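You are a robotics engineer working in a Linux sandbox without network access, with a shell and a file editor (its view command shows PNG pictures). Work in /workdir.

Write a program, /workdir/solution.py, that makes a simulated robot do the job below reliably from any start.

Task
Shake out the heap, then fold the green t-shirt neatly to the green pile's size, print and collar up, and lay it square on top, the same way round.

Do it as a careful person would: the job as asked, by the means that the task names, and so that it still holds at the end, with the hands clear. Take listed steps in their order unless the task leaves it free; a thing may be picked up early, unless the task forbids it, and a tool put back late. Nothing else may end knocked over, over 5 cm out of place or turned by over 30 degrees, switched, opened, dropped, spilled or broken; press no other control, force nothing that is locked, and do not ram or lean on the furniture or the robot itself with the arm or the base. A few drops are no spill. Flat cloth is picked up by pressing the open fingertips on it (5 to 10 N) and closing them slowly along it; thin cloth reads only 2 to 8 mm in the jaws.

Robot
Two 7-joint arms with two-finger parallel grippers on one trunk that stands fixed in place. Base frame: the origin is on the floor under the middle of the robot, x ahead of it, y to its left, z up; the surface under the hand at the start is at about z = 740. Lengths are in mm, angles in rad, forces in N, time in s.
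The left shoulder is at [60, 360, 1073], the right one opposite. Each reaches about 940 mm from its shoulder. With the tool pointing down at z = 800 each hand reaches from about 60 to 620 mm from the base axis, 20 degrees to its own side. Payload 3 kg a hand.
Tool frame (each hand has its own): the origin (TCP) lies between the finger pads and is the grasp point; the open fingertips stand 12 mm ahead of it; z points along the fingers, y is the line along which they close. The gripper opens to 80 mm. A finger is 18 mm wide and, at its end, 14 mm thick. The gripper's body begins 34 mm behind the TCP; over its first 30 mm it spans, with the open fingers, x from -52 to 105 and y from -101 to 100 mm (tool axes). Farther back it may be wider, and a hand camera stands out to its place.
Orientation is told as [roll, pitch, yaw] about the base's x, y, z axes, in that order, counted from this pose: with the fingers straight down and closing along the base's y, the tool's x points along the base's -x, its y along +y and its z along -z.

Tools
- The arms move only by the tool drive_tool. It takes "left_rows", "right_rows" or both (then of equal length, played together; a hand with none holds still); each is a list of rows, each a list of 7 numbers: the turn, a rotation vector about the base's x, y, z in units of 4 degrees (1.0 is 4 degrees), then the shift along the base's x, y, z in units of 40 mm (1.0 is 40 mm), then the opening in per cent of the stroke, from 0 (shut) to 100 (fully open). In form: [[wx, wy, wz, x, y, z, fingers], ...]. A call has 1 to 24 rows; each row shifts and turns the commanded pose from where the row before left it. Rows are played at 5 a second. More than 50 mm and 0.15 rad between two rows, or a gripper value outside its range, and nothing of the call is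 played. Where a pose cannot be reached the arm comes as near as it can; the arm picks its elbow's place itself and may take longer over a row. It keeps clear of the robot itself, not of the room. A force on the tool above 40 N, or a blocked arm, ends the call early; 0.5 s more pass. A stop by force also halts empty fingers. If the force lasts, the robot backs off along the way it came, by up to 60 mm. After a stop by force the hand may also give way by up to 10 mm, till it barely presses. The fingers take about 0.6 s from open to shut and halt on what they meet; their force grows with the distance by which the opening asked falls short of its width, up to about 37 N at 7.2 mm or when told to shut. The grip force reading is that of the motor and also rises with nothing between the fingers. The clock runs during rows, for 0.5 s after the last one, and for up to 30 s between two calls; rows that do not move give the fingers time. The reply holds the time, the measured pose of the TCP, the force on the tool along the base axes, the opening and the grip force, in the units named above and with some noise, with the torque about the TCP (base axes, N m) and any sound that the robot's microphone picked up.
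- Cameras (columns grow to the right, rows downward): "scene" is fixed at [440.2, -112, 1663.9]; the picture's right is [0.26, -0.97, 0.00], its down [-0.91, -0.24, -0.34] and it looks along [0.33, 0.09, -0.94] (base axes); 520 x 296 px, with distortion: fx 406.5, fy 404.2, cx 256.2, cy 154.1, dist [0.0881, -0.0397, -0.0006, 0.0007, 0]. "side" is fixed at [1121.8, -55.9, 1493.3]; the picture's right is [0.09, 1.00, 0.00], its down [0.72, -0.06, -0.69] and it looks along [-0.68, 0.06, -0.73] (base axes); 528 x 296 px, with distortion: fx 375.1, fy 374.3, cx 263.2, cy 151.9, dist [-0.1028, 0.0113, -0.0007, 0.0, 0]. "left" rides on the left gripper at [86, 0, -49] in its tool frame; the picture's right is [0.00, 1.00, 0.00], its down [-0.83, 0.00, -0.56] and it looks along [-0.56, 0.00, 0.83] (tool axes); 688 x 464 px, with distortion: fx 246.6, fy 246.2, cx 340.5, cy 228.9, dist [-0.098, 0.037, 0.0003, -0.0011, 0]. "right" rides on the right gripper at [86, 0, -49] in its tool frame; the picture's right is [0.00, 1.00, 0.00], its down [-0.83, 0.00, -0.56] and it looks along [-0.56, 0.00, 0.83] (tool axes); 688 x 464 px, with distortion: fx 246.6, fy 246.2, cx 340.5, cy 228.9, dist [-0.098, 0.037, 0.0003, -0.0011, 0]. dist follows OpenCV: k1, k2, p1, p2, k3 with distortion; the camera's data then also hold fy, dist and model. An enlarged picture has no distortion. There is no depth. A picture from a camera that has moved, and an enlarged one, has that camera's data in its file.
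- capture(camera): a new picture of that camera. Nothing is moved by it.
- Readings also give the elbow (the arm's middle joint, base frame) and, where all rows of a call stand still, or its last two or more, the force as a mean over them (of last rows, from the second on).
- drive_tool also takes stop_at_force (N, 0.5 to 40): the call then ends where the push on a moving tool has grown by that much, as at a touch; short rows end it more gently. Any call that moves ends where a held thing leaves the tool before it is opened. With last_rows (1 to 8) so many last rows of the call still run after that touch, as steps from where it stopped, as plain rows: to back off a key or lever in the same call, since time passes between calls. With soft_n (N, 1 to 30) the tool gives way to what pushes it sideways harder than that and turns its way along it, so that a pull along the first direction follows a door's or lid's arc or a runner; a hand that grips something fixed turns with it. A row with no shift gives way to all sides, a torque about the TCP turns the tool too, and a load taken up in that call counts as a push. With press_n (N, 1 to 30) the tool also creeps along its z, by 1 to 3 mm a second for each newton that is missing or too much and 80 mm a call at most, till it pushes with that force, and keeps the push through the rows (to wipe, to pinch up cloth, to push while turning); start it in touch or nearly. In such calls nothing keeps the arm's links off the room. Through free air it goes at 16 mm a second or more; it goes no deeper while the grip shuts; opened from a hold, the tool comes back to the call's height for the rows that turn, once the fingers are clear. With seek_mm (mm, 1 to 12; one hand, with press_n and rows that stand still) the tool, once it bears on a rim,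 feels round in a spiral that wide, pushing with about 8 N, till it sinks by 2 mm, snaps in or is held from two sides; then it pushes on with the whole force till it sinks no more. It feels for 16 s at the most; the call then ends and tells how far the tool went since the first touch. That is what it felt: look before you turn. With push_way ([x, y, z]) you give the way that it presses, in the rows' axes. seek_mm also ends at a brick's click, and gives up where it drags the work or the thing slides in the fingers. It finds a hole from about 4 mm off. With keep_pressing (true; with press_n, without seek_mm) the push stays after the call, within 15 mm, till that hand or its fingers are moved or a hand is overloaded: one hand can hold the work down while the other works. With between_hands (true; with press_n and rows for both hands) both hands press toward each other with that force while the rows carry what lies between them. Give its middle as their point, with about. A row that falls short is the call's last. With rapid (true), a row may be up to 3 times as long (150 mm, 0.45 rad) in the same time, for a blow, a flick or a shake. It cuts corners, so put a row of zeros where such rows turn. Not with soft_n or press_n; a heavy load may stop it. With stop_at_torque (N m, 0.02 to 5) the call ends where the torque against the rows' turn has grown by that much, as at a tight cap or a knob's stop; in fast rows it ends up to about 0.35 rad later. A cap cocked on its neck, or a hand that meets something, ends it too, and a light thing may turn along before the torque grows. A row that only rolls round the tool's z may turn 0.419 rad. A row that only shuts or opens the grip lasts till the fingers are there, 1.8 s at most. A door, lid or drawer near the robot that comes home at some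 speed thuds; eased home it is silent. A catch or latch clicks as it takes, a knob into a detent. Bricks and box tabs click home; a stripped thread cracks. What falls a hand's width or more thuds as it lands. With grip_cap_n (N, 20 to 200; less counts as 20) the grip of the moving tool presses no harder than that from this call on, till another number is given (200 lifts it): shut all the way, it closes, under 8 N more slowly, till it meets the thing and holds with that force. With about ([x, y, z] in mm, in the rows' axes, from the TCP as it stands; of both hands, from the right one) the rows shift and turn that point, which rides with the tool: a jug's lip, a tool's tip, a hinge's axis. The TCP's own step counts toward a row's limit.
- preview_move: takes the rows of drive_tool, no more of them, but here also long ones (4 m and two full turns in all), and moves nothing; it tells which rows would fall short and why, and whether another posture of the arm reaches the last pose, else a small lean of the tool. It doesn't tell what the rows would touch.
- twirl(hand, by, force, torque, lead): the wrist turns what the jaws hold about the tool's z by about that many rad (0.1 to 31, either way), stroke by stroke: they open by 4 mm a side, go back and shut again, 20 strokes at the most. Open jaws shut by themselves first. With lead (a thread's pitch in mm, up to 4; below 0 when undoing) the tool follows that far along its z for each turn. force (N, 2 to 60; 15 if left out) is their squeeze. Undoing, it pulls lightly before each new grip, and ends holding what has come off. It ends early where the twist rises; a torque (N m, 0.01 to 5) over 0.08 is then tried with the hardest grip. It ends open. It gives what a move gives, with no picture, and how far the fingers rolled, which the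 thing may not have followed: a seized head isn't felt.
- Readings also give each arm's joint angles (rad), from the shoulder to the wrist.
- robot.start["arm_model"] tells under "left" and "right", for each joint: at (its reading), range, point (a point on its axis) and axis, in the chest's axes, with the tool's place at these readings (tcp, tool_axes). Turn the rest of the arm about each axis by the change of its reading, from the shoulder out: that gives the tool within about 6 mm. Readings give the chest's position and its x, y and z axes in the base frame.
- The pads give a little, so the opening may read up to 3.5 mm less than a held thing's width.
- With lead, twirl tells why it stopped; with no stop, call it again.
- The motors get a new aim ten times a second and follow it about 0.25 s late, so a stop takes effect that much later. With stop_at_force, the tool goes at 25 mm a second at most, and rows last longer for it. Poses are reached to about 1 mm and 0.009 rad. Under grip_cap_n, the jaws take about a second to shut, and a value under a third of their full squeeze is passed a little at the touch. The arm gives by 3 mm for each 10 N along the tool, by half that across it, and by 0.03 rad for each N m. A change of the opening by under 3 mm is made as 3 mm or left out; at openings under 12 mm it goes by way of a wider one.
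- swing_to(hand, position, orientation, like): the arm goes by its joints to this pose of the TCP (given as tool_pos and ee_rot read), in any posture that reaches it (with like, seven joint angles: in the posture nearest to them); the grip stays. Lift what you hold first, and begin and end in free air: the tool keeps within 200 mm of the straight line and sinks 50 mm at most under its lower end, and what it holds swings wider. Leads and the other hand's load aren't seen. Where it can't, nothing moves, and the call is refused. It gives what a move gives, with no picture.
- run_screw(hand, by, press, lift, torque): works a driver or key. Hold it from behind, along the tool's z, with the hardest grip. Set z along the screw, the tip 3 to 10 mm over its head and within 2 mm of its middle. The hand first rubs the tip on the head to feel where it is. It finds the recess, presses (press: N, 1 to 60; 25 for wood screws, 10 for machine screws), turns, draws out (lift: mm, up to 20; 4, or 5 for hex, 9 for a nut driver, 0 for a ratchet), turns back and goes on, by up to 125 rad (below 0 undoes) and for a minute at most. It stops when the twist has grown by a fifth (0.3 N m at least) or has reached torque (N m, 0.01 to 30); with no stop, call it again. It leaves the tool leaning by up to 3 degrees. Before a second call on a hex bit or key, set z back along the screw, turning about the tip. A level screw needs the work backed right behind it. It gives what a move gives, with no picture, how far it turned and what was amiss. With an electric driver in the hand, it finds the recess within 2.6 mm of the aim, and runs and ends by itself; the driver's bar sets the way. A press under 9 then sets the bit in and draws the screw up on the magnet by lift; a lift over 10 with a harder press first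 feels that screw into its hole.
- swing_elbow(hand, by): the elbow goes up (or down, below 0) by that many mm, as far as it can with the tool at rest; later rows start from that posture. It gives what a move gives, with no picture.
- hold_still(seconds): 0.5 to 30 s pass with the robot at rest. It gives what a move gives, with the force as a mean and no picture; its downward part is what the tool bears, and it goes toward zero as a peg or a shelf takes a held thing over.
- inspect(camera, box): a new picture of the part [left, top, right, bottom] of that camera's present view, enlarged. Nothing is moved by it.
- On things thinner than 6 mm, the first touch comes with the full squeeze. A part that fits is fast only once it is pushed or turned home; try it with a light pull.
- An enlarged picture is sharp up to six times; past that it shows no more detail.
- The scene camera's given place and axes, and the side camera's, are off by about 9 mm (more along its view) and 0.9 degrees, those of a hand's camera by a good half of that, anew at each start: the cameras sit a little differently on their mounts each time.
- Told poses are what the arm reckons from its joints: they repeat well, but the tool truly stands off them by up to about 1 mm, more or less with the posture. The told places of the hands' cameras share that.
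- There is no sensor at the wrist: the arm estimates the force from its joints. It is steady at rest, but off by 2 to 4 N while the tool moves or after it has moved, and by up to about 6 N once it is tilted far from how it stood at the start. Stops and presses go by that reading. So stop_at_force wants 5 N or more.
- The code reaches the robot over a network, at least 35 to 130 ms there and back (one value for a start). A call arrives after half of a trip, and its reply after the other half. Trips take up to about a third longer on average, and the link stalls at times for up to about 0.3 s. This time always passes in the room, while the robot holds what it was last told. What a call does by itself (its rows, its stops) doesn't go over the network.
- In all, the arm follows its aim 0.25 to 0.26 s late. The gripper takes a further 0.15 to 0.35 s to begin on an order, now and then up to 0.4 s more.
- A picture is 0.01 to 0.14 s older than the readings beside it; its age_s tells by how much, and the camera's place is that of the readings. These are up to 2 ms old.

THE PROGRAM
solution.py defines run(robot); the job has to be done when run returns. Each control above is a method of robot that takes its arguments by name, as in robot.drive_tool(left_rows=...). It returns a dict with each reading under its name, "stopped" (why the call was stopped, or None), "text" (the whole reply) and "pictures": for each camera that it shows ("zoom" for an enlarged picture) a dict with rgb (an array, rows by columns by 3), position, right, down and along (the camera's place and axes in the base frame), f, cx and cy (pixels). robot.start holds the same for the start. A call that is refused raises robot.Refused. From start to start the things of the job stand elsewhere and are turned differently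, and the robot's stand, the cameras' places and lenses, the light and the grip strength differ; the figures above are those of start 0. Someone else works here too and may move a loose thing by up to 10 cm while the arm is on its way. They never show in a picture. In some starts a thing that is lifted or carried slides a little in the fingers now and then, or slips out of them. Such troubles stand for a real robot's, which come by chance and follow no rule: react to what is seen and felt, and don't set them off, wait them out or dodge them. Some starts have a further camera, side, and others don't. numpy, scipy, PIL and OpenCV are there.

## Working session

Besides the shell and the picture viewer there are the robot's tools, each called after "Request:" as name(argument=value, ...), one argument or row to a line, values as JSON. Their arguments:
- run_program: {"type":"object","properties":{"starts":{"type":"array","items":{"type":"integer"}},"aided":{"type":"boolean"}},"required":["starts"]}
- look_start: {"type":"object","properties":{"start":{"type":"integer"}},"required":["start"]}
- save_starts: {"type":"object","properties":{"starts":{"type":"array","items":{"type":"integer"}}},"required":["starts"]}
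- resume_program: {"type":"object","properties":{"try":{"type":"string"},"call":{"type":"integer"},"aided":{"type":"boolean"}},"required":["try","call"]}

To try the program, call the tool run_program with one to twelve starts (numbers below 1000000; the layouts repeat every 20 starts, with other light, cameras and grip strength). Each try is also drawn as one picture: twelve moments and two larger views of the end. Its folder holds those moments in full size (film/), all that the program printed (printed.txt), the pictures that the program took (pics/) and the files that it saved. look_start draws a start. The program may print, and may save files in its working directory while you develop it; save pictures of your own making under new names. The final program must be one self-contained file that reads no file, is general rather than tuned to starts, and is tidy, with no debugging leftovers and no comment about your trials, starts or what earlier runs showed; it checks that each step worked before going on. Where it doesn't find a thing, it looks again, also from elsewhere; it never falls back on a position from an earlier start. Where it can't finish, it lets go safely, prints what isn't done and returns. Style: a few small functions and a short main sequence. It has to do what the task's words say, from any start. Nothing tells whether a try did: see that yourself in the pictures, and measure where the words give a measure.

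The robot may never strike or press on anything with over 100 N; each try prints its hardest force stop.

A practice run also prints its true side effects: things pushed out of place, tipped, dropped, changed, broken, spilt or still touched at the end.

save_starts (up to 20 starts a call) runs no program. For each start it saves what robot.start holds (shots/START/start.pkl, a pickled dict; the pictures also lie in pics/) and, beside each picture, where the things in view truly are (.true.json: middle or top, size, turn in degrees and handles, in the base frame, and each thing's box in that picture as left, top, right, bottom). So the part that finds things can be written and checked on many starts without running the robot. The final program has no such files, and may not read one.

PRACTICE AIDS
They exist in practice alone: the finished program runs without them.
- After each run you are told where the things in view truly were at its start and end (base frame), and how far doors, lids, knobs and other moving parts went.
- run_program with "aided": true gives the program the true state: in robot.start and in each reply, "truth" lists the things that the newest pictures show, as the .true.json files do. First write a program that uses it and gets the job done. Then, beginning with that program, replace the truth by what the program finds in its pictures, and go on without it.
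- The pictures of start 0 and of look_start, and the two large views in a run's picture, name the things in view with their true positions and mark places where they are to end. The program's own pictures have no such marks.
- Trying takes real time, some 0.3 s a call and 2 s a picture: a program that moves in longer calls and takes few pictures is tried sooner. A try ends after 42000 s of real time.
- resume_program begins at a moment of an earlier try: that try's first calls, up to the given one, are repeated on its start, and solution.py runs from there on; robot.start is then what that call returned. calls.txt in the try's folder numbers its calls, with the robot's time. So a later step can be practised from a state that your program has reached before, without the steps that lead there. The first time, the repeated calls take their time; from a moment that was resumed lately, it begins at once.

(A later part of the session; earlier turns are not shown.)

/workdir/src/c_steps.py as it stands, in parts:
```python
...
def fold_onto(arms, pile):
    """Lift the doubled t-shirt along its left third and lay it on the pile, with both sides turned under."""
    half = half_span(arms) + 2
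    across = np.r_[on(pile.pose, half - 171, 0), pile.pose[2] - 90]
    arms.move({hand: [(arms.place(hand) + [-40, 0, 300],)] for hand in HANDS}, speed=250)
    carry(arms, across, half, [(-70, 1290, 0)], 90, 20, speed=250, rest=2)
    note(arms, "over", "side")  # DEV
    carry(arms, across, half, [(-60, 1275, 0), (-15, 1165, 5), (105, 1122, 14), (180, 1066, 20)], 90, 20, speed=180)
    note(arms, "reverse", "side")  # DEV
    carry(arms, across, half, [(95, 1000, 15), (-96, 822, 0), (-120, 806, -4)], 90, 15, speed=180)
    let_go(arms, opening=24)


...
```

```bash
cd /workdir && cat src/a_vision.py src/b_motion.py
```

```text
"""Shake out a heaped t-shirt, fold it and lay it square on its pile."""
from itertools import zip_longest

import cv2
import numpy as np
from scipy import ndimage, optimize
from scipy.spatial.transform import Rotation as Rot, Slerp

HANDS = ("left", "right")
SHOULDER = {"left": np.array([60, 360, 1073]), "right": np.array([60, -360, 1073])}
TABLE, PILE_TOP, WALL = 740.0, 777.0, 540.0
CELL, ORIGIN = 2.0, np.array([330.0, -560.0])   # the top-down map: mm a cell, and its corner
GRID = ORIGIN + CELL * np.stack(np.mgrid[:410, :560], -1)


class Trouble(Exception):
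    """A step did not work out."""


class Missed(Trouble):
    """A pinch took no cloth."""


# ---------------------------------------------------------------- seeing

def way(angle):
    return np.array([np.cos(np.radians(angle)), np.sin(np.radians(angle))])


def bearing(vector):
    return np.degrees(np.arctan2(vector[1], vector[0]))


def on(pose, ahead, left):
    """The table point that lies so far ahead and to the left of a pose (x, y, heading)."""
    return pose[:2] + np.multiply.outer(ahead, way(pose[2])) + np.multiply.outer(left, way(pose[2] + 90))


def within(pose, points):
    """How far ahead and to the left of a pose these table points lie."""
    return (points - pose[:2]) @ way(pose[2]), (points - pose[:2]) @ way(pose[2] + 90)


def sample(picture, image, points):
    """What an image that belongs to this picture shows at these base-frame points."""
    d = points - picture["position"]
    depth = np.maximum(d @ picture["along"], 1)
    x, y = d @ picture["right"] / depth, d @ picture["down"] / depth
    k1, k2, p1, p2, k3 = picture["dist"]
    r2 = x * x + y * y
    gain = 1 + r2 * (k1 + r2 * (k2 + r2 * k3))
    u = picture["f"] * (x * gain + 2 * p1 * x * y + p2 * (r2 + 2 * x * x)) + picture["cx"]
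    v = picture["fy"] * (y * gain + 2 * p2 * x * y + p1 * (r2 + 2 * y * y)) + picture["cy"]
    return cv2.remap(np.float32(image), np.float32(np.where(r2 < 3.5, u, -9)), np.float32(v), cv2.INTER_LINEAR)


def tints(picture):
    """How much greener and how much yellower than the table each pixel is."""
    red, green, blue = np.moveaxis(np.log(cv2.GaussianBlur(np.float32(picture["rgb"]), (0, 0), 0.7) + 8), 2, 0)
    table = np.dstack([GRID, np.full(GRID.shape[:2], TABLE)])[80:, 90:520:]
    seen = sample(picture, np.ones_like(red), table) > 0.99
    return [tint - np.percentile(sample(picture, tint, table)[seen], share)
            for tint, share in ((green - red, 15), (green - blue, 85))]


def from_above(picture, height):
    """Top-down maps of the cloth, of the print on it and of the print's yellow, for things at this height."""
    points = np.dstack([GRID, np.full(GRID.shape[:2], height)])
    greener, yellower = (sample(picture, tint, points) for tint in tints(picture))
    cloth = ndimage.binary_fill_holes(ndimage.binary_opening(greener > 0.27, iterations=2))
    return cloth, cloth & (greener < 0.27), ndimage.binary_opening(cloth & (yellower > 0.25), iterations=2)


def print_pose(picture, height, near):
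    """The middle of the printed glass's yellow bowl and the way to the collar, or None where they don't show."""
    _, ink, yellow = from_above(picture, height)
    bowl = GRID[largest(yellow & (np.linalg.norm(GRID - near, axis=2) < 220))]
    if len(bowl) * CELL ** 2 < 1200:
        return None
    middle, marks = bowl.mean(0), GRID[ink]

    def words(heading):
        ahead, left = within(np.r_[middle, heading], marks)
        return marks[(abs(ahead + 120) < 16) & (abs(left) < 90)]

    found = max(map(words, range(0, 360, 2)), key=len)
    if len(found) * CELL ** 2 < 500:
        return None
    across = np.linalg.eigh(np.cov(found.T))[1][:, 0]
    return np.r_[middle, bearing(across * np.sign(across @ (middle - found.mean(0))))]


def largest(mask):
    labels, count = ndimage.label(mask)
    return labels == 1 + np.argmax(np.bincount(labels.ravel())[1:]) if count else mask


def outline(mask):
    """The edge of a mask's largest patch as table points 1 mm apart, running anticlockwise."""
    cells = max(cv2.findContours(np.uint8(mask), cv2.RETR_EXTERNAL, cv2.CHAIN_APPROX_NONE)[0], key=len)[:, 0]
    points = ndimage.gaussian_filter1d(ORIGIN + CELL * cells[:, ::-1], 1.5, axis=0, mode="wrap")
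    run = np.r_[0, np.cumsum(np.linalg.norm(np.diff(points, axis=0), axis=1))]
    return np.column_stack([np.interp(np.arange(run[-1]), run, axis) for axis in points.T])


def shirt_outline(pictures, pile, height=TABLE + 3):
    """The outline of the cloth beside the pile, as far as all the pictures agree on it."""
    def off_pile(points):
        ahead, left = within(pile, points)
        return (abs(ahead) > 200) | (abs(left) > 160)

    cloth = off_pile(GRID)
    for picture in pictures:
        eye = picture["position"]
        cloth &= from_above(picture, height)[0]
        cloth &= off_pile(eye[:2] + (GRID - eye[:2]) * (eye[2] - PILE_TOP) / (eye[2] - height))
    cloth = largest(ndimage.binary_opening(cloth, iterations=3))
    if cloth.sum() * CELL ** 2 < 16000:
        raise Trouble("the t-shirt is not in sight")
    return outline(cloth)


def best_tip(edge, merit):
    """The point of an outline that is best by this merit and by how pointed it is, and the way into the cloth."""
    inward = (np.roll(edge, 50, 0) + np.roll(edge, -50, 0)) / 2 - edge
    best = np.argmax(merit + 2 * np.linalg.norm(inward, axis=1))
    return edge[best], bearing(inward[best])


def lowest_hanging(picture, hand):
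    """The height of the lower end of the cloth that hangs from a hand."""
    height, aside = np.mgrid[TABLE + 10:1150:CELL, -250:250:CELL]
    plane = np.dstack([on(np.r_[hand[:2], bearing(hand - picture["position"])], 0, aside), height])
    cloth = ndimage.binary_opening(sample(picture, tints(picture)[0], plane) > 0.27, iterations=3)
    if not cloth.any():
        raise Trouble("the t-shirt does not hang from the hand")
    return height[cloth].min()


def shoulders(edge):
    """The left and right shoulder on the outline of a t-shirt whose collar's notch faces the robot, or None."""
    hull = np.sort(cv2.convexHull(np.float32(edge), returnPoints=False)[:, 0])
    for first, second in zip(hull, np.r_[hull[1:], hull[0] + len(edge)]):
        span = edge.take(range(first, second + 1), 0, mode="wrap")
        along, depth = within(np.r_[span[0], bearing(span[-1] - span[0])], span)
        if 115 < along[-1] < 180 and 10 < depth.max() < 45 and 0.25 < along[depth.argmax()] / along[-1] < 0.75:
            left, right = edge.take([first - 140, second + 140], 0, mode="wrap")
            if -80 < bearing(right - left) < -25 and left[0] > 500 and right[0] < 910:
                return left, right
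    return None


# ---------------------------------------------------------------- moving

def tool(turn=0.0, lean=0.0, toward=0.0):
    """Fingers down and closing along the heading turn + 90, then leaning toward a heading (degrees)."""
    return Rot.from_euler("ZYZ", [toward, -lean, turn - toward], degrees=True) * Rot.from_euler("y", np.pi)


def at(point, height):
    return np.array([point[0], point[1], height], float)


class Arms:
    """The robot with its latest readings, moved along waypoints of (place, orientation, opening)."""

    def __init__(self, robot):
        self.robot, self.now = robot, dict(robot.start)
        self.opening = {hand: self.width(hand) * (self.width(hand) > 15) for hand in HANDS}

    def place(self, hand):
        return np.array(self.now[hand + "_tool_pos"], float)

    def width(self, hand):
        return self.now[hand + "_width"]

    def state(self, hand):
        return self.place(hand), Rot.from_euler("xyz", self.now[hand + "_ee_rot"]) * tool(), self.opening[hand]

    def picture(self, hand):
        self.now.update(self.robot.capture(camera=hand))
        return self.now["pictures"][hand]

    def move(self, routes, speed=350, rest=0, **options):
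        """Play one list of waypoints a hand, together. What a waypoint leaves out or gives as None stays."""
        keys = {hand: [self.state(hand)] for hand in routes}
        for hand, route in routes.items():
            for waypoint in route:
                keys[hand].append([old if new is None else new for old, new in zip_longest(keys[hand][-1], waypoint)])
        lengths = np.max([[max(np.linalg.norm(b[0] - a[0]), 330 * (b[1] * a[1].inv()).magnitude(), 0.001)
                           for a, b in zip(key, key[1:])] for key in keys.values()], 0)
        marks = np.r_[0, np.cumsum(lengths)]
        steps = np.ones(int(np.ceil(marks[-1] / (speed / 5))))
        if speed > 150 and len(steps) > 2:
            steps = np.r_[0.5, steps[1:], 0.5]
        times = np.r_[0, np.cumsum(steps) / steps.sum(), [1] * rest].clip(0, 1) * marks[-1]
        rows = {}
        for hand, key in keys.items():
            places, turns, openings = zip(*key)
            turns = Slerp(marks, Rot.concatenate(turns))(times)
            rows[hand] = np.column_stack([
                (turns[1:] * turns[:-1].inv()).as_rotvec(degrees=True) / 4,
                np.diff([np.interp(times, marks, axis) for axis in np.transpose(places)]).T / 40,
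                np.minimum(100, np.take(openings, np.searchsorted(marks, times[1:])) / 0.8)])
            self.opening[hand] = openings[-1]
        if max(np.linalg.norm(row.reshape(2, 3) / [[2.13], [1.245]], axis=1).max()
               for part in rows.values() for row in part[:, :6]) > 1:
            options["rapid"] = True
        for first in range(0, len(times) - 1, 24):
            self.drive(**{hand + "_rows": part[first:first + 24].tolist() for hand, part in rows.items()}, **options)
        if any(np.linalg.norm(self.place(hand) - key[-1][0]) > 120 for hand, key in keys.items()):
            raise Trouble("a hand did not get to its place")

    def drive(self, **arguments):
        """Play rows. After a stop, raise the left elbow if it leans toward the wall."""
        try:
            self.now.update(self.robot.drive_tool(**arguments))
            stop = self.now["stopped"]
            for _ in range(3):
                if stop and self.now["left_elbow"][1] > WALL - 160:
                    self.now.update(self.robot.swing_elbow(hand="left", by=200))
        except self.robot.Refused as refusal:
            stop = refusal
        if stop:
            raise Trouble(stop)

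    def rise(self, hands, by, **options):
        self.move({hand: [(self.place(hand) + [0, 0, by],)] for hand in hands}, **options)


def in_reach(hand, point, orientations):
    """The first of these orientations in which the arm reaches the point, or else the one that comes nearest."""
    def stretch(orientation):
        fingers = orientation.apply([0, 0, 1])
        flange = point - 213 * fingers - SHOULDER[hand]
        return np.hypot(flange @ fingers, np.linalg.norm(np.cross(flange, fingers)) - 88)

    return min(orientations, key=lambda orientation: max(stretch(orientation), 705))


def level(turn):
    """Orientations near a turn in which both fingertips stand at the same height, the most upright first."""
    return [tool(turn + off, lean, turn + off) for off in (0, 10, -10, 20, -20, 30, -30)
            for lean in (0, 5, -5, 10, -10, 15, -15, 20, -20, -25, -30)]


def press(arms, hands, force, **options):
    """Creep down until each hand bears on what lies under it."""
    for _ in range(3):
        arms.move({hand: [()] for hand in hands}, rest=2, press_n=force, **options)
        if min(arms.now[hand + "_contact_force"][2] for hand in hands) > 0.65 * force:
            return


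def pinch(arms, spots, force=7, surface=TABLE):
    """Press open fingers on the cloth and shut them. Spots: hand -> (table point, orientations, opening)."""
    arms.move({hand: [(at(point, surface + 110), in_reach(hand, at(point, surface + 15), orientations), opening),
                      (at(point, surface + 55),)] for hand, (point, orientations, opening) in spots.items()})
    arms.move({hand: [(at(spot[0], surface + 20),)] for hand, spot in spots.items()}, speed=90)
    press(arms, spots, force)
    arms.move({hand: [(None, None, 0)] for hand in spots}, press_n=force)
    if not all(holds(arms, hand) for hand in spots):
        raise Missed("a pinch took no cloth")


def holds(arms, hand):
    return 1 < arms.width(hand) < 20 and arms.opening[hand] == 0


def check_hold(arms, hands):
    for hand in hands:
        if not holds(arms, hand):
            raise Trouble(f"the {hand} hand has lost the cloth")


def let_go(arms, hands=HANDS, opening=40):
    """Open the hands and draw them back along their fingers and up."""
    arms.move({hand: [(None, None, opening)] for hand in hands})
    backs = {hand: arms.place(hand) - arms.state(hand)[1].apply([0, 0, 40]) for hand in hands}
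    arms.move({hand: [(back,), (back + [0, 0, 60],)] for hand, back in backs.items()}, speed=250)


def grasp(take, arms, *arguments):
    """Do a step that looks and pinches, and do it again with more mm of cloth where the jaws stay empty."""
    for more in (0, 8):
        try:
            return take(arms, *arguments, more)
        except Missed:
            let_go(arms)
    return take(arms, *arguments, 16)


def twist(arms, wanted=0.0):
    """Twist the raised left upper arm so that its elbow will miss the wall: turn the hand low, turn it back high."""
    high, low = at((590, 220), 1220), at((790, 200), 910)
    for _ in range(3):
        (first, _, third), here = arms.now["left_joint angles"][:3], arms.state("left")
        swing = np.clip(50 * (wanted - first + third), -65, 65)
        if abs(swing) < 9:
            return
        arms.move({"left": [(high, tool(-50 - swing)), (low, tool(-50 - swing, 12)), (low, tool(-50 + swing, 12)),
                            (high, tool(-50 + swing)), here]}, speed=650)
        note(arms, f"twist {first - third:.2f}")  # DEV


def look(arms, hand, y):
    """A picture of the table from high above this y, with the other hand out of the way."""
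    sides = {"left": max(y + 380, 220), "right": min(y - 380, -220), hand: y}
    arms.move({each: [(at((590, sides[each]), 1220), tool(0, -5), 80)] for each in HANDS}, speed=500, rest=1)
    return arms.picture(hand)


def look_twice(arms, hand, y):
    """Pictures from the near and the far side, in which the errors of the camera's mount are opposite."""
    near, side = look(arms, hand, y), (1 if hand == "right" else -1)
    halfway, start = (at((650, y), 1210), tool(90 * side)), arms.state(hand)
    arms.move({hand: [halfway, (at((700, y), 1190), tool(180, 15))]}, speed=700, rest=1)
    far = arms.picture(hand)
    arms.move({hand: [halfway, start]}, speed=700)
    return [near, far]


def half_span(arms):
    """Half the distance between the hands."""
    return np.linalg.norm(arms.place("left") - arms.place("right")) / 2


def carry(arms, pose, half, path, turn=-90, cant=0, **options):
    """Move both hands, half to each side of a pose's middle line, along (ahead, height, lean) waypoints."""
    def waypoint(hand, aside, ahead, height, lean):
        point = at(on(pose, ahead, aside), height)
        return point, in_reach(hand, point, [tool(pose[2] + turn, lean + more, pose[2]) * Rot.from_euler(
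            "y", -cant, degrees=True) for more in sorted(range(-65, 66, 5), key=abs)])

    arms.move({hand: [waypoint(hand, aside, *step) for step in path] for hand, aside in zip(HANDS, (half, -half))},
              **options)
    check_hold(arms, HANDS)
```

```bash
cd /workdir && ls runs | tail -30; for d in runs/06[6-9]* runs/07*; do echo "== $d"; grep -hE "^(top|flat|halved)" $d/printed.txt 2>/dev/null; done | head -150; cat dev/vb.py; cat dev/final.sh; cat dev/lg.sh
```

```text
052_start9
053_start9
054_start9
055_start9
056_start9
057_start9
058_start9
059_start9
060_start9
061_start9
062_start10
062_start9
063_start9
064_start9
065_start9
066_start9
067_start9
068_start9
069_start9
070_start101
070_start109
070_start110
070_start114
071_start109
072_start109
073_start109
074_start102
074_start109
074_start115
074_start117
== runs/066_start9
== runs/067_start9
== runs/068_start9
== runs/069_start9
== runs/070_start101
== runs/070_start109
== runs/070_start110
== runs/070_start114
== runs/071_start109
== runs/072_start109
== runs/073_start109
== runs/074_start102
flat t=130.6 w 3.5 3.9 el 239
flat [ 761. -145.    2.] [ 254. -227.  219.]
flat [ 773. -141.    1.] [ 255. -228.  221.]
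halved [ 686. -203.   13.] [ 215.  143. -143.]
halved [ 698. -199.   13.] [ 220.  143. -145.]
halved t=182.2 w 80.0 79.6 el 341
top [-41.   2.   2. 807.] reach [ 172. -192.  140. -142.]
== runs/074_start109
flat t=132.2 w 3.3 3.0 el 245
flat [ 761. -141.    1.] [ 257. -227.  218.]
flat [ 778. -142.    1.] [ 257. -226.  222.]
flat [ 757. -142.    1.] [ 257. -227.  220.]
flat [ 775. -143.    1.] [ 259. -226.  224.]
halved [ 683. -205.   12.] [ 219.  143. -149.]
halved [ 700. -205.   12.] [ 222.  142. -150.]
halved t=205.4 w 79.5 79.9 el 341
top [-36.   1.   3. 807.] reach [ 169. -202.  134. -141.]
== runs/074_start115
flat t=134.8 w 2.8 4.0 el 239
flat [ 763. -158.    3.] [ 257. -213.  219.]
flat [ 759. -143.    3.] [ 256. -213.  215.]
halved [ 703. -215.   11.] [ 214.  146. -150.]
halved [ 700. -200.   11.] [ 213.  145. -151.]
halved t=186.2 w 79.7 80.0 el 341
top [-35.  -1.   2. 807.] reach [ 178. -194.  150. -134.]
== runs/074_start117
flat t=121.4 w 4.1 3.1 el 239
flat [ 780. -134.    0.] [ 243. -231.  216.]
flat [ 780. -132.   -0.] [ 242. -232.  218.]
halved [ 693. -198.   12.] [ 217.  138. -143.]
halved [ 691. -196.   11.] [ 217.  140. -144.]
halved t=170.5 w 79.9 79.9 el 341
top [-34.   2.   2. 807.] reach [ 182. -194.  154. -136.]
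import subprocess,sys,cv2,numpy as np
rs=sys.argv[1:]
out=[]
for r in rs:
    subprocess.run(['python','vo.py',r]); a=cv2.resize(cv2.imread('v.png')[:460,:800],(640,368),interpolation=cv2.INTER_AREA)
    subprocess.run(['python','vf.py',r]); b=cv2.imread('v.png')[:368,:640]
    out.append(np.vstack([a,b]))
while len(out)%3: out.append(np.zeros_like(out[0]))
cv2.imwrite('v.png',np.vstack([np.hstack(out[i:i+3]) for i in range(0,len(out),3)]))
#!/bin/bash
cd /workdir; cat src/a_vision.py src/b_motion.py src/c_steps.py | grep -v '# DEV$' > solution.py
python -m pyflakes solution.py 2>/dev/null; python -c "import ast;ast.parse(open('/workdir/solution.py').read())"; grep -n "note(\|DEV\|truth" solution.py; wc -l solution.py; awk 'length>120' solution.py | wc -l
#!/bin/bash
# compact log
for r in "$@"; do echo "== $r"; grep -v '^twist\|^pile\|^slid\|^seams\|^shaken\|^turned\|^pushed\|^over\|^reverse\|^ends' /workdir/runs/$r/printed.txt | sed -E 's/ t=([0-9]+)\.[0-9] w ([0-9.]+) ([0-9.]+) el [0-9]+/ @\1 \2,\3/; s/ open .*//; s/ +/ /g; s/\[ /[/g' | awk '/^ T/{printf "%s",$0; next}{printf "\n%s",$0}' | cut -c1-170; echo; done
```

```bash
cd /workdir && for d in runs/04[0-9]* runs/05[01]* runs/07[1-3]*; do t=$(grep -hE "^top" $d/printed.txt 2>/dev/null | head -1); h=$(grep -hE "^halved \[" $d/printed.txt | head -2 | tr '\n' ' '); [ -n "$t" ] && echo "$d $t | $h"; done; cat dev/vo.py; cat dev/vf.py
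```

```text
runs/041_start13 top [-23.   2.   3. 807.] reach [ 179. -174.  147. -140.] | 
runs/042_start13 top [-24.   1.  -0. 807.] reach [ 182. -179.  146. -134.] | 
runs/043_start0 top [-21.   9.   3. 807.] reach [ 185. -186.  147. -129.] | halved [ 702. -190.   12.] [ 205.  125. -154.] halved [ 710. -197.   12.] [ 206.  123. -153.] 
runs/043_start3 top [-27.   7.   1. 807.] reach [ 184. -179.  146. -138.] | halved [ 689. -195.   13.] [ 216.  133. -149.] halved [ 699. -206.   12.] [ 217.  134. -151.] 
runs/043_start6 top [-24.   9.   6. 807.] reach [ 181. -187.  147. -133.] | halved [ 701. -193.   13.] [ 205.  123. -151.] halved [ 714. -205.   12.] [ 210.  124. -152.] 
runs/043_start7 top [-36.   7.   2. 807.] reach [ 177. -186.  145. -141.] | halved [ 701. -193.   13.] [ 217.  132. -139.] halved [ 686. -199.   14.] [ 216.  124. -134.] 
runs/044_start8 top [-23.   0.   4. 807.] reach [ 185. -185.  149. -136.] | halved [ 700. -203.   10.] [ 208.  144. -152.] halved [ 704. -200.   10.] [ 213.  145. -155.] 
runs/045_start28 top [-26.  -0.   1. 807.] reach [ 176. -186.  144. -129.] | halved [ 692. -199.   12.] [ 213.  138. -154.] halved [ 711. -208.   11.] [ 217.  141. -154.] 
runs/045_start29 top [-35.   4.   1. 807.] reach [ 167. -186.  148. -134.] | halved [ 694. -191.   12.] [ 212.  138. -142.] halved [ 686. -199.   11.] [ 213.  138. -143.] 
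runs/045_start30 top [-33.   8.   3. 807.] reach [ 184. -188.  151. -167.] | halved [ 701. -197.   13.] [ 217.  137. -144.] halved [ 687. -203.   12.] [ 213.  136. -143.] 
runs/045_start32 top [-31.   4.   2. 807.] reach [ 168. -177.  144. -130.] | halved [ 692. -197.   12.] [ 212.  137. -148.] halved [ 698. -203.   12.] [ 214.  138. -150.] 
import cv2,numpy as np,glob,sys,re
from t4 import *
rows=[]
for d in sorted(sum([glob.glob(f'../runs/{r}*') for r in sys.argv[1:]],[])):
    r=d[8:]; a=[]
    ps=[load(f) for f in sorted(glob.glob(f'{d}/pics/*_left.png'))]
    # pairs of looks at the pile while aside
    ix=[i for i,p in enumerate(ps[:-1]) if abs(p['position'][1]-300)<3 and p['position'][0]<540 and ps[i+1]['position'][0]>700 and (g:=print_pose(p,790,np.array([590,300]))) is not None and abs(g[2]-80)<15]
    i0,i1=ix[-3],ix[-2]
    g=np.mean([print_pose(ps[i0+k],777,np.array([590,300])) for k in (0,1)],0); c=np.r_[on(g,38,0),g[2]]
    A,L=np.mgrid[230:-230:-1.,200:-200:-1.]
    for k in (0,1):
        pts=lambda z: np.dstack([on(c,A,L),np.full(A.shape,z)])
        bare=np.uint8(sample(ps[i0+k],ps[i0+k]['rgb'],pts(772)))[...,::-1].copy()
        m=largest(ndimage.binary_fill_holes(sample(ps[i0+k],tints(ps[i0+k])[0],pts(772))>0.27))
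        im=np.uint8(sample(ps[i1+k],ps[i1+k]['rgb'],pts(795)))[...,::-1].copy()
        im[m^ndimage.binary_erosion(m)]=(0,0,200)
        for j in range(-200,201,25): im[228:232,max(0,200+j-1):200+j]=200
        a.append(im)
    cv2.putText(a[0],r,(3,14),0,0.5,(0,0,180),1)
    rows.append(np.hstack(a))
if len(rows)%2: rows.append(np.zeros_like(rows[0]))
cv2.imwrite('v.png',np.uint8(np.clip(1.4*np.vstack([np.hstack(rows[i:i+2]) for i in range(0,len(rows),2)]),0,255)))
import cv2,numpy as np,glob,sys,re
from t4 import *
rows=[]
for d in sorted(sum([glob.glob(f'../runs/{r}*') for r in sys.argv[1:]],[])):
    r=d[8:]; a=[]
    try:
        ps=[last(r,'left',k) for k in (-2,-1)]
        g0=np.mean([print_pose(p,807,np.array([780,300])) for p in ps],0)
    except Exception as e:
        print(r,e); continue
    for p in ps:
        g=print_pose(p,807,g0[:2]); c=np.r_[on(g,25,0),g[2]]
        A,L=np.mgrid[230:-230:-1.25,200:-200:-1.25]
        im=np.uint8(sample(p,p['rgb'],np.dstack([on(c,A,L),np.full(A.shape,797)])))[...,::-1].copy()
        cv2.rectangle(im,(int((200-143)/1.25),int((230-186)/1.25)),(int((200+143)/1.25),int((230+186)/1.25)),(0,0,255),1)
        a.append(im)
    cv2.putText(a[0],r,(3,14),0,0.5,(0,0,180),1)
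    for cam in ('side',):
        fs=sorted(glob.glob(f'{d}/pics/*_{cam}.png'))
        if len(fs)>1:
            p=load(fs[-1]); v=np.r_[g0[:2],790]-p['position']; u=p['cx']+p['f']*(v@p['right'])/(v@p['along']); w=p['cy']+p['f']*(v@p['down'])/(v@p['along'])
            a.append(cv2.resize(cv2.getRectSubPix(p['rgb'][...,::-1].copy(),(190,218),(float(u),float(w))),(320,368),interpolation=cv2.INTER_CUBIC))
        else: a.append(np.zeros_like(a[0]))
    rows.append(np.hstack(a))
if len(rows)%2: rows.append(np.zeros_like(rows[0]))
cv2.imwrite('v.png',np.uint8(np.clip(1.3*np.vstack([np.hstack(rows[i:i+2]) for i in range(0,len(rows),2)]),0,255)))
```

View /workdir/dev/v.png

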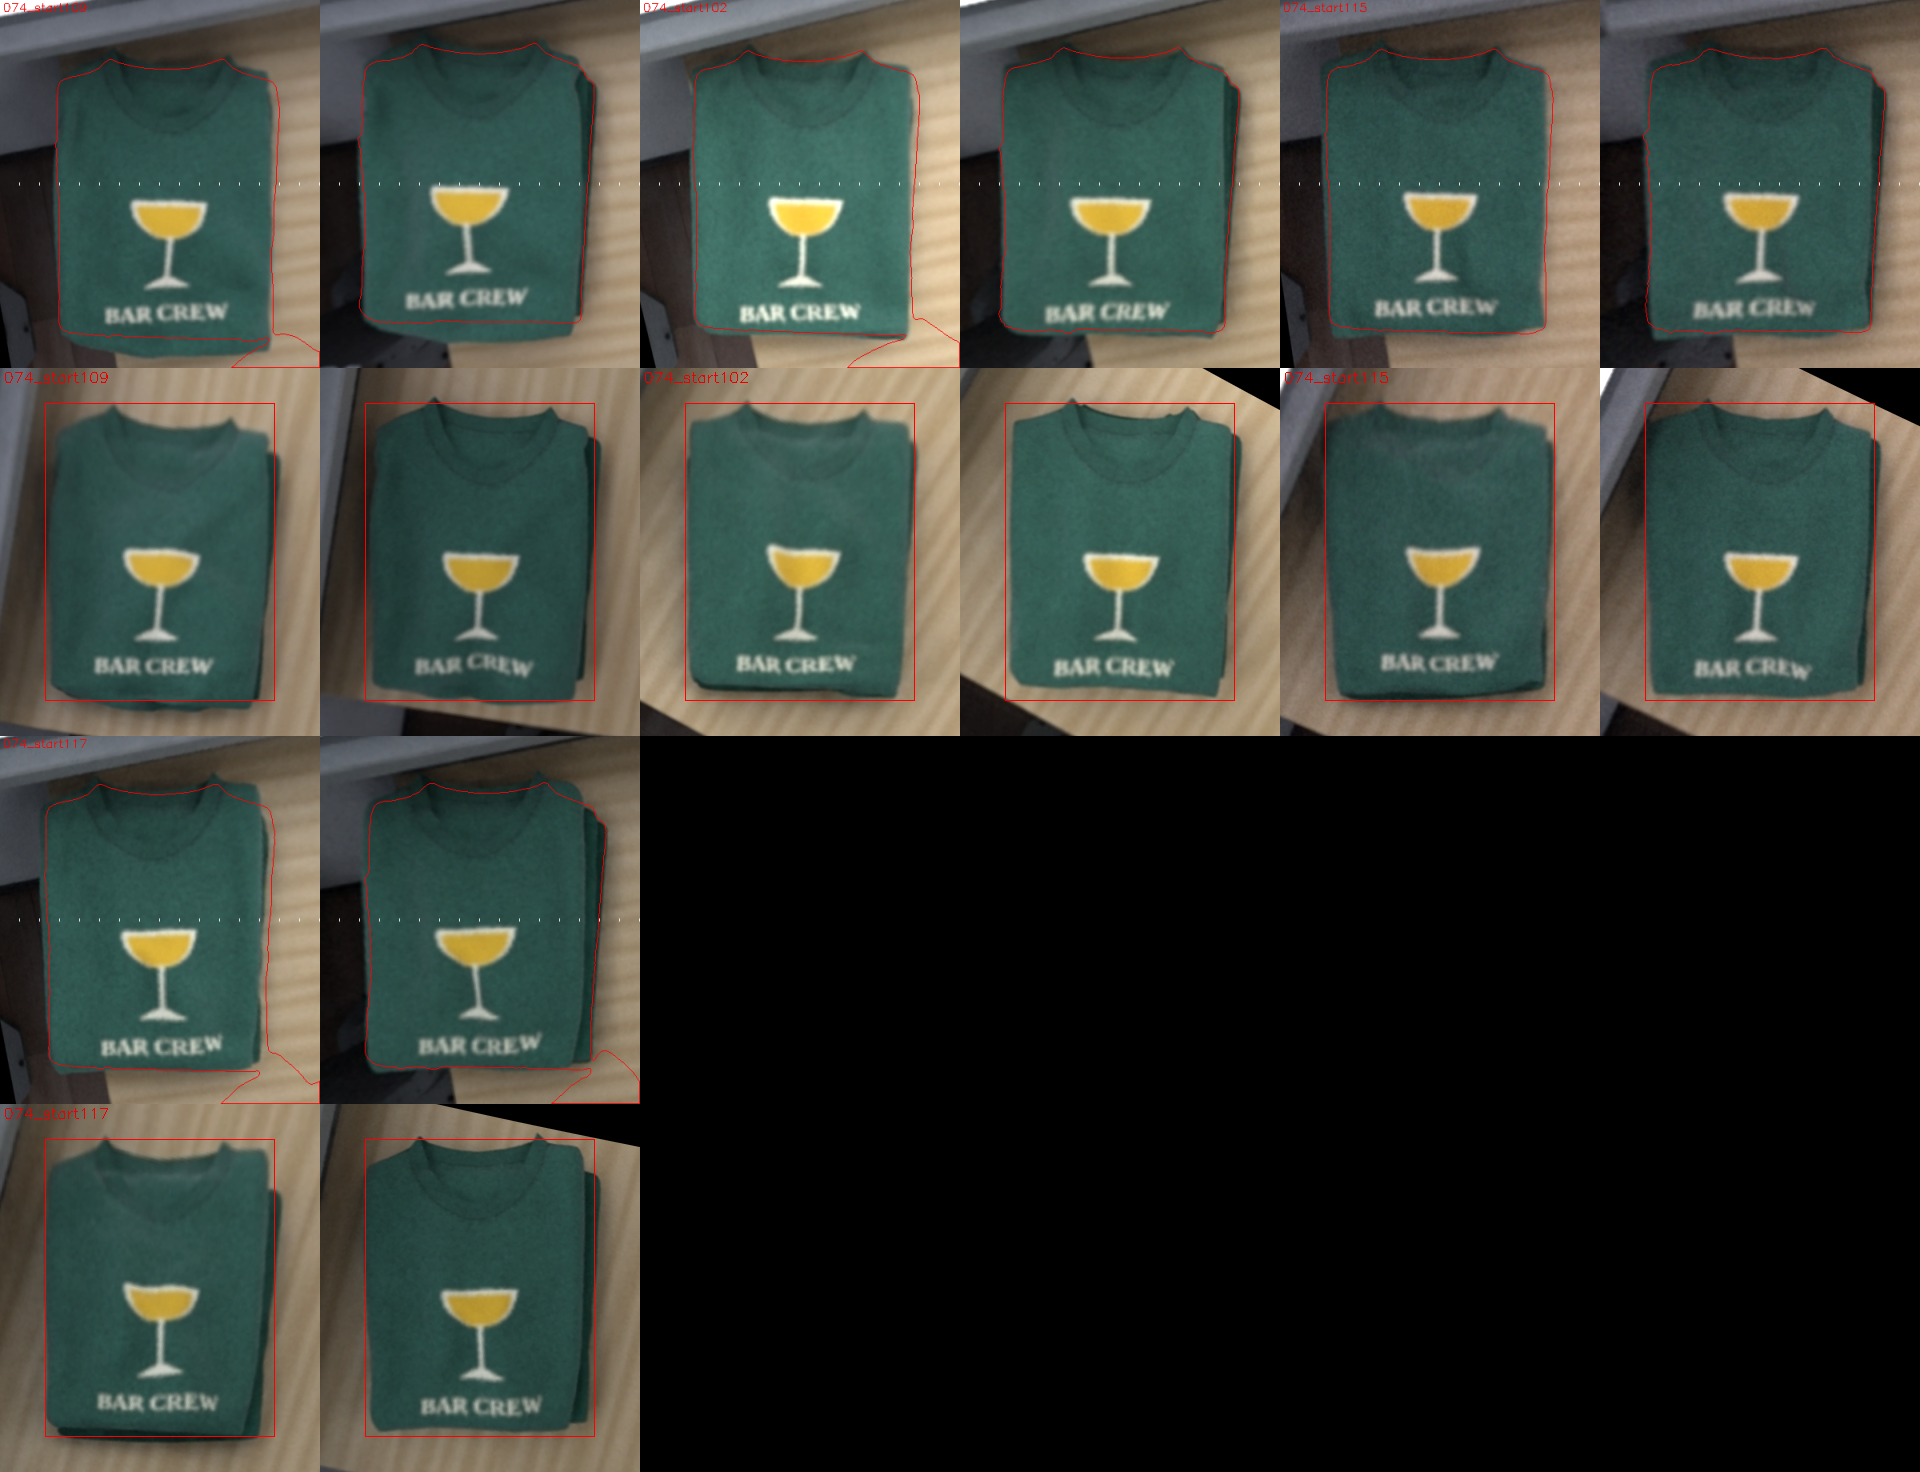

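```bash
cd /workdir && sed -i 's/half - 171/half - 167/' src/c_steps.py && bash dev/final.sh && rm -rf src_075 && cp -r src src_075
```

```text
741 solution.py
0
```

Request:
run_program(
  starts=[200,201,202,203,204,205],
)

```text
start 200: the program ran to its end; ended at 278 s after 150 calls; force stops 0; side effects: none; picture: runs/075_start200/film.png
truly, at the start (base frame, mm): green t-shirt middle [698.0, -233.0, 784.0], its own corners (two of the hem, then the upper outer ends) [[792.0, -225.0, 743.0], [688.0, -251.0, 742.0], [779.0, -108.0, 752.0], [767.0, -292.0, 741.0]], the middle of its top edge [589.0, -201.0, 744.0], 12% lying open; folded green t-shirt middle [836.0, 265.0, 769.0], turned -83.0 degrees; folded green t-shirt middle [841.0, 264.0, 749.0], turned -86.0 degrees
truly, at the end (base frame, mm): green t-shirt middle [818.0, 264.0, 790.0], its own corners (two of the hem, then the upper outer ends) [[952.0, 326.0, 780.0], [960.0, 273.0, 781.0], [842.0, 318.0, 785.0], [887.0, 227.0, 789.0]], the middle of its top edge [997.0, 312.0, 781.0], 28% lying open

start 201: the program ran to its end; ended at 285 s after 148 calls; force stops 0; side effects: none; picture: runs/075_start201/film.png
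truly, at the start (base frame, mm): green t-shirt middle [698.0, -233.0, 784.0], its own corners (two of the hem, then the upper outer ends) [[792.0, -225.0, 743.0], [688.0, -251.0, 742.0], [779.0, -108.0, 752.0], [767.0, -292.0, 741.0]], the middle of its top edge [589.0, -201.0, 744.0], 12% lying open; folded green t-shirt middle [781.0, 319.0, 769.0], turned -96.0 degrees; folded green t-shirt middle [785.0, 306.0, 749.0], turned -98.0 degrees
truly, at the end (base frame, mm): green t-shirt middle [774.0, 341.0, 792.0], its own corners (two of the hem, then the upper outer ends) [[902.0, 368.0, 781.0], [932.0, 314.0, 780.0], [830.0, 392.0, 780.0], [826.0, 319.0, 799.0]], the middle of its top edge [948.0, 375.0, 781.0], 27% lying open

start 202: the program ran to its end; ended at 290 s after 150 calls; force stops 0; side effects: none; picture: runs/075_start202/film.png
truly, at the start (base frame, mm): green t-shirt middle [698.0, -233.0, 784.0], its own corners (two of the hem, then the upper outer ends) [[792.0, -225.0, 743.0], [688.0, -251.0, 742.0], [779.0, -108.0, 752.0], [767.0, -292.0, 741.0]], the middle of its top edge [589.0, -201.0, 744.0], 12% lying open; folded green t-shirt middle [768.0, 250.0, 769.0], turned -72.0 degrees; folded green t-shirt middle [772.0, 243.0, 749.0], turned -75.0 degrees
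truly, at the end (base frame, mm): green t-shirt middle [756.0, 242.0, 791.0], its own corners (two of the hem, then the upper outer ends) [[865.0, 323.0, 781.0], [888.0, 264.0, 783.0], [792.0, 300.0, 780.0], [818.0, 218.0, 794.0]], the middle of its top edge [924.0, 324.0, 781.0], 29% lying open

start 203: the program ran to its end; ended at 298 s after 150 calls; force stops 0; side effects: none; picture: runs/075_start203/film.png
truly, at the start (base frame, mm): green t-shirt middle [698.0, -233.0, 784.0], its own corners (two of the hem, then the upper outer ends) [[792.0, -225.0, 743.0], [688.0, -251.0, 742.0], [779.0, -108.0, 752.0], [767.0, -292.0, 741.0]], the middle of its top edge [589.0, -201.0, 744.0], 12% lying open; folded green t-shirt middle [804.0, 323.0, 769.0], turned -96.0 degrees; folded green t-shirt middle [808.0, 310.0, 749.0], turned -99.0 degrees
truly, at the end (base frame, mm): green t-shirt middle [792.0, 341.0, 791.0], its own corners (two of the hem, then the upper outer ends) [[936.0, 386.0, 781.0], [916.0, 347.0, 787.0], [831.0, 391.0, 780.0], [867.0, 320.0, 790.0]], the middle of its top edge [979.0, 355.0, 781.0], 28% lying open

start 204: the program ran to its end; ended at 292 s after 149 calls; force stops 0; side effects: none; picture: runs/075_start204/film.png
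truly, at the start (base frame, mm): green t-shirt middle [682.0, -187.0, 784.0], its own corners (two of the hem, then the upper outer ends) [[588.0, -195.0, 743.0], [692.0, -169.0, 742.0], [601.0, -313.0, 752.0], [613.0, -128.0, 741.0]], the middle of its top edge [791.0, -219.0, 744.0], 12% lying open; folded green t-shirt middle [788.0, 292.0, 769.0], turned -103.0 degrees; folded green t-shirt middle [789.0, 286.0, 749.0], turned -105.0 degrees
truly, at the end (base frame, mm): green t-shirt middle [789.0, 314.0, 792.0], its own corners (two of the hem, then the upper outer ends) [[882.0, 315.0, 797.0], [937.0, 252.0, 787.0], [840.0, 371.0, 780.0], [840.0, 291.0, 796.0]], the middle of its top edge [982.0, 322.0, 781.0], 28% lying open

start 205: the program ran to its end; ended at 290 s after 147 calls; force stops 0; side effects: none; picture: runs/075_start205/film.png
truly, at the start (base frame, mm): green t-shirt middle [698.0, -232.0, 784.0], its own corners (two of the hem, then the upper outer ends) [[792.0, -225.0, 743.0], [688.0, -251.0, 742.0], [779.0, -107.0, 752.0], [767.0, -292.0, 741.0]], the middle of its top edge [589.0, -201.0, 744.0], 12% lying open; folded green t-shirt middle [841.0, 277.0, 769.0], turned -107.0 degrees; folded green t-shirt middle [841.0, 276.0, 749.0], turned -109.0 degrees
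truly, at the end (base frame, mm): green t-shirt middle [849.0, 297.0, 792.0], its own corners (two of the hem, then the upper outer ends) [[976.0, 324.0, 788.0], [995.0, 257.0, 782.0], [909.0, 320.0, 780.0], [898.0, 246.0, 791.0]], the middle of its top edge [1033.0, 295.0, 781.0], 27% lying open
```

```bash
cd /workdir/dev && cat ../runs/075_start20*/printed.txt | head -40; python vb.py 075_start200 075_start201 075_start202 075_start203 075_start204 075_start205
```

```text
(no output)
```

View /workdir/dev/v.png

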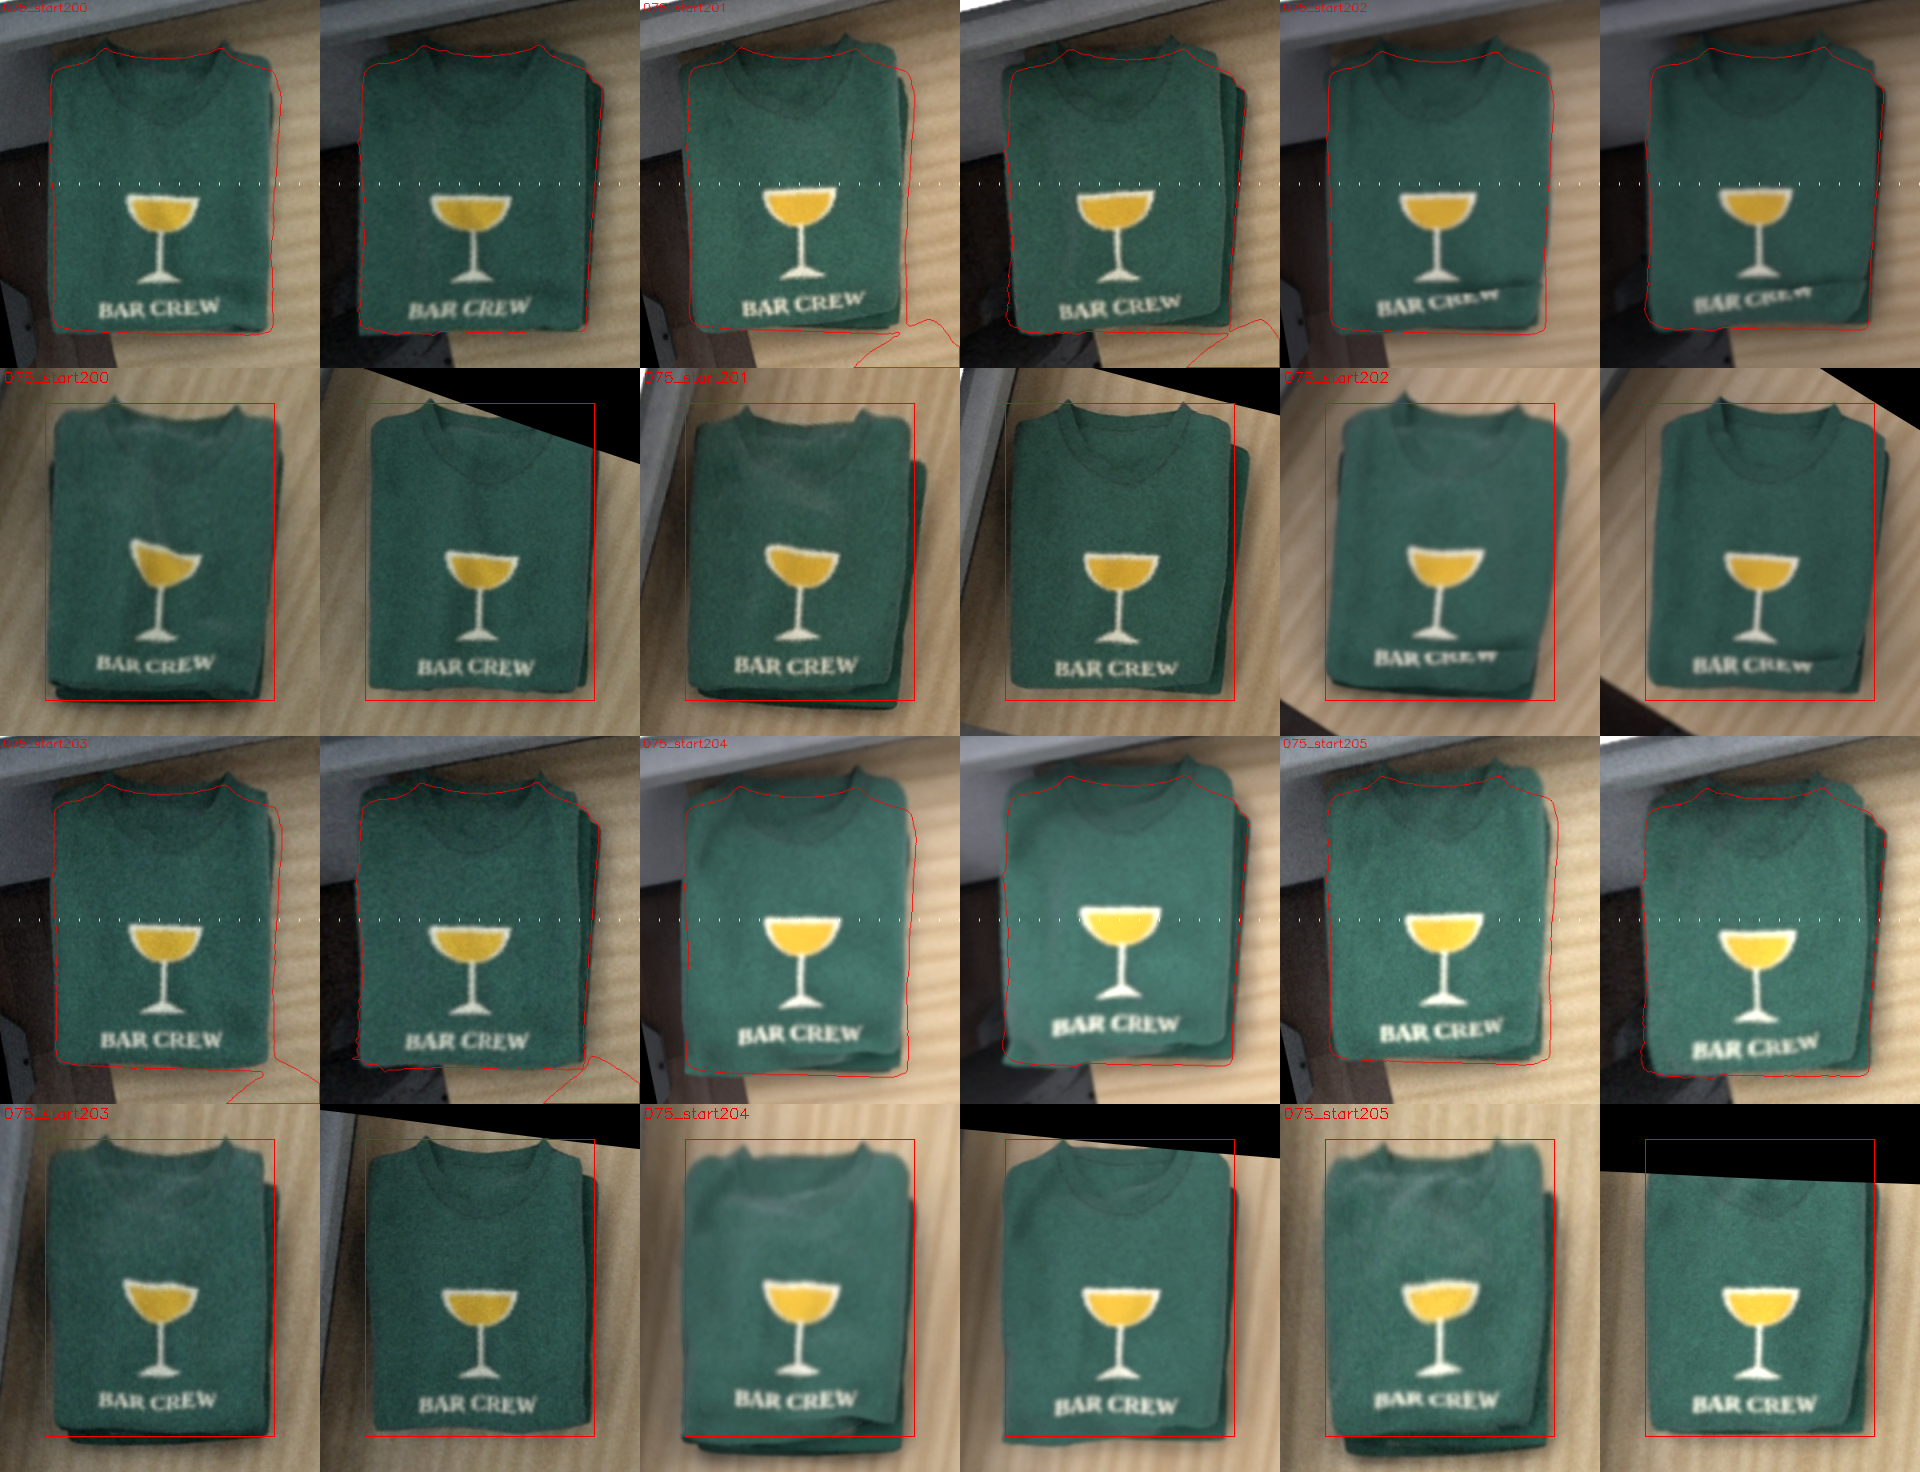

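```bash
cd /workdir/dev && cat t4.py; ls ../runs/075_start204/pics | tr '\n' ' '; sed -n 1,200p ../runs/075_start204/calls.txt | cut -c1-170 | sed -n 95,150p
```

```text
import sys; sys.path[:0]=['/workdir/src','/workdir/dev']
exec(open('/workdir/src/a_vision.py').read())
from geo import load
import glob
def paint(p,z,polys=(),pts=()):
    rgb=np.uint8(sample(p,p['rgb'],np.dstack([GRID,np.full(GRID.shape[:2],z)]))).copy()
    c,ink,y=from_above(p,z)
    rgb[c^ndimage.binary_erosion(c)]=(0,0,255); rgb[y^ndimage.binary_erosion(y)]=(255,0,255)
    for pose,o in polys:
        q=(on(pose,*np.array(o,float).T)-ORIGIN)/CELL
        cv2.polylines(rgb,[np.int32(np.rint(q[:,::-1]))],False,(255,0,0),1)
    for q in pts: cv2.circle(rgb,tuple(np.int32((np.array(q[:2])-ORIGIN)/CELL)[::-1].tolist()),3,(255,255,0),1)
    return rgb[::-1,::-1]
def sheet(ims,n=3):
    while len(ims)%n: ims.append(np.zeros_like(ims[0]))
    cv2.imwrite('/workdir/dev/v.png',np.vstack([np.hstack(ims[i:i+n]) for i in range(0,len(ims),n)])[...,::-1])
def last(run,cam,k=-1):
    return load(sorted(glob.glob(f'/workdir/runs/{run}/pics/*_{cam}.png'))[k])
if __name__=='__main__':
    ims=[]
    for r in ('018_start2','018_start11'):
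        p=last(r,'right'); c,ink,y=from_above(p,TABLE+3)
        for O in (SHOULDERS,[(-40,-150)]+SHOULDERS[1:-1]+[(-40,150)]):
            pose,q=match(c,O,range(180,280,4)); print(r,np.round(pose),q); ims.append(paint(p,TABLE+3,[(pose,O)]))
    sheet(ims,2)
000_left.json 000_left.png 000_right.json 000_right.png 000_scene.json 000_scene.png 000_side.json 000_side.png 002_left.json 002_left.png 004_left.json 004_left.png 024_left.json 024_left.png 027_left.json 027_left.png 030_right.json 030_right.png 033_right.json 033_right.png 035_left.json 035_left.png 047_left.json 047_left.png 049_left.json 049_left.png 053_left.json 053_left.png 067_left.json 067_left.png 071_right.json 071_right.png 074_right.json 074_right.png 092_right.json 092_right.png 095_right.json 095_right.png 112_left.json 112_left.png 114_left.json 114_left.png 118_right.json 118_right.png 120_right.json 120_right.png 143_left.json 143_left.png 146_left.json 146_left.png 149_left.json 149_left.png 151_left.json 151_left.png 165_left.json 165_left.png 167_left.json 167_left.png 177_left.json 177_left.png 179_left.json 179_left.png 95 189.9 s drive_tool
96 189.9 s capture
97 192.3 s drive_tool
98 195.8 s drive_tool
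99 198.3 s drive_tool
100 199.5 s drive_tool
101 200.6 s drive_tool
102 206.2 s drive_tool
103 208.4 s drive_tool
104 212.3 s drive_tool
105 215.1 s drive_tool
106 218.2 s drive_tool
107 220.2 s drive_tool
108 221.6 s drive_tool
109 223.9 s drive_tool
110 226.3 s drive_tool
111 227.5 s drive_tool
112 228.6 s drive_tool
113 229.8 s drive_tool
114 231.2 s drive_tool
115 233.3 s drive_tool
116 233.4 s capture
117 236.0 s drive_tool
118 236.1 s capture
119 238.4 s drive_tool
120 239.7 s drive_tool
121 239.8 s capture
122 242.3 s drive_tool
123 242.4 s capture
124 244.8 s drive_tool
125 248.7 s drive_tool
126 250.5 s drive_tool
127 253.9 s drive_tool
128 256.4 s drive_tool
129 257.4 s drive_tool
130 259.2 s drive_tool
131 263.5 s drive_tool
132 264.5 s drive_tool
133 265.4 s drive_tool
134 267.6 s drive_tool
135 267.6 s capture
136 270.2 s drive_tool
137 270.3 s capture
138 272.6 s drive_tool
139 276.0 s drive_tool
140 278.1 s drive_tool
141 279.9 s drive_tool
142 283.3 s drive_tool
143 284.2 s drive_tool
144 285.6 s drive_tool
145 287.4 s drive_tool
146 287.4 s capture
147 290.0 s drive_tool
148 290.1 s capture
149 292.5 s drive_tool
```

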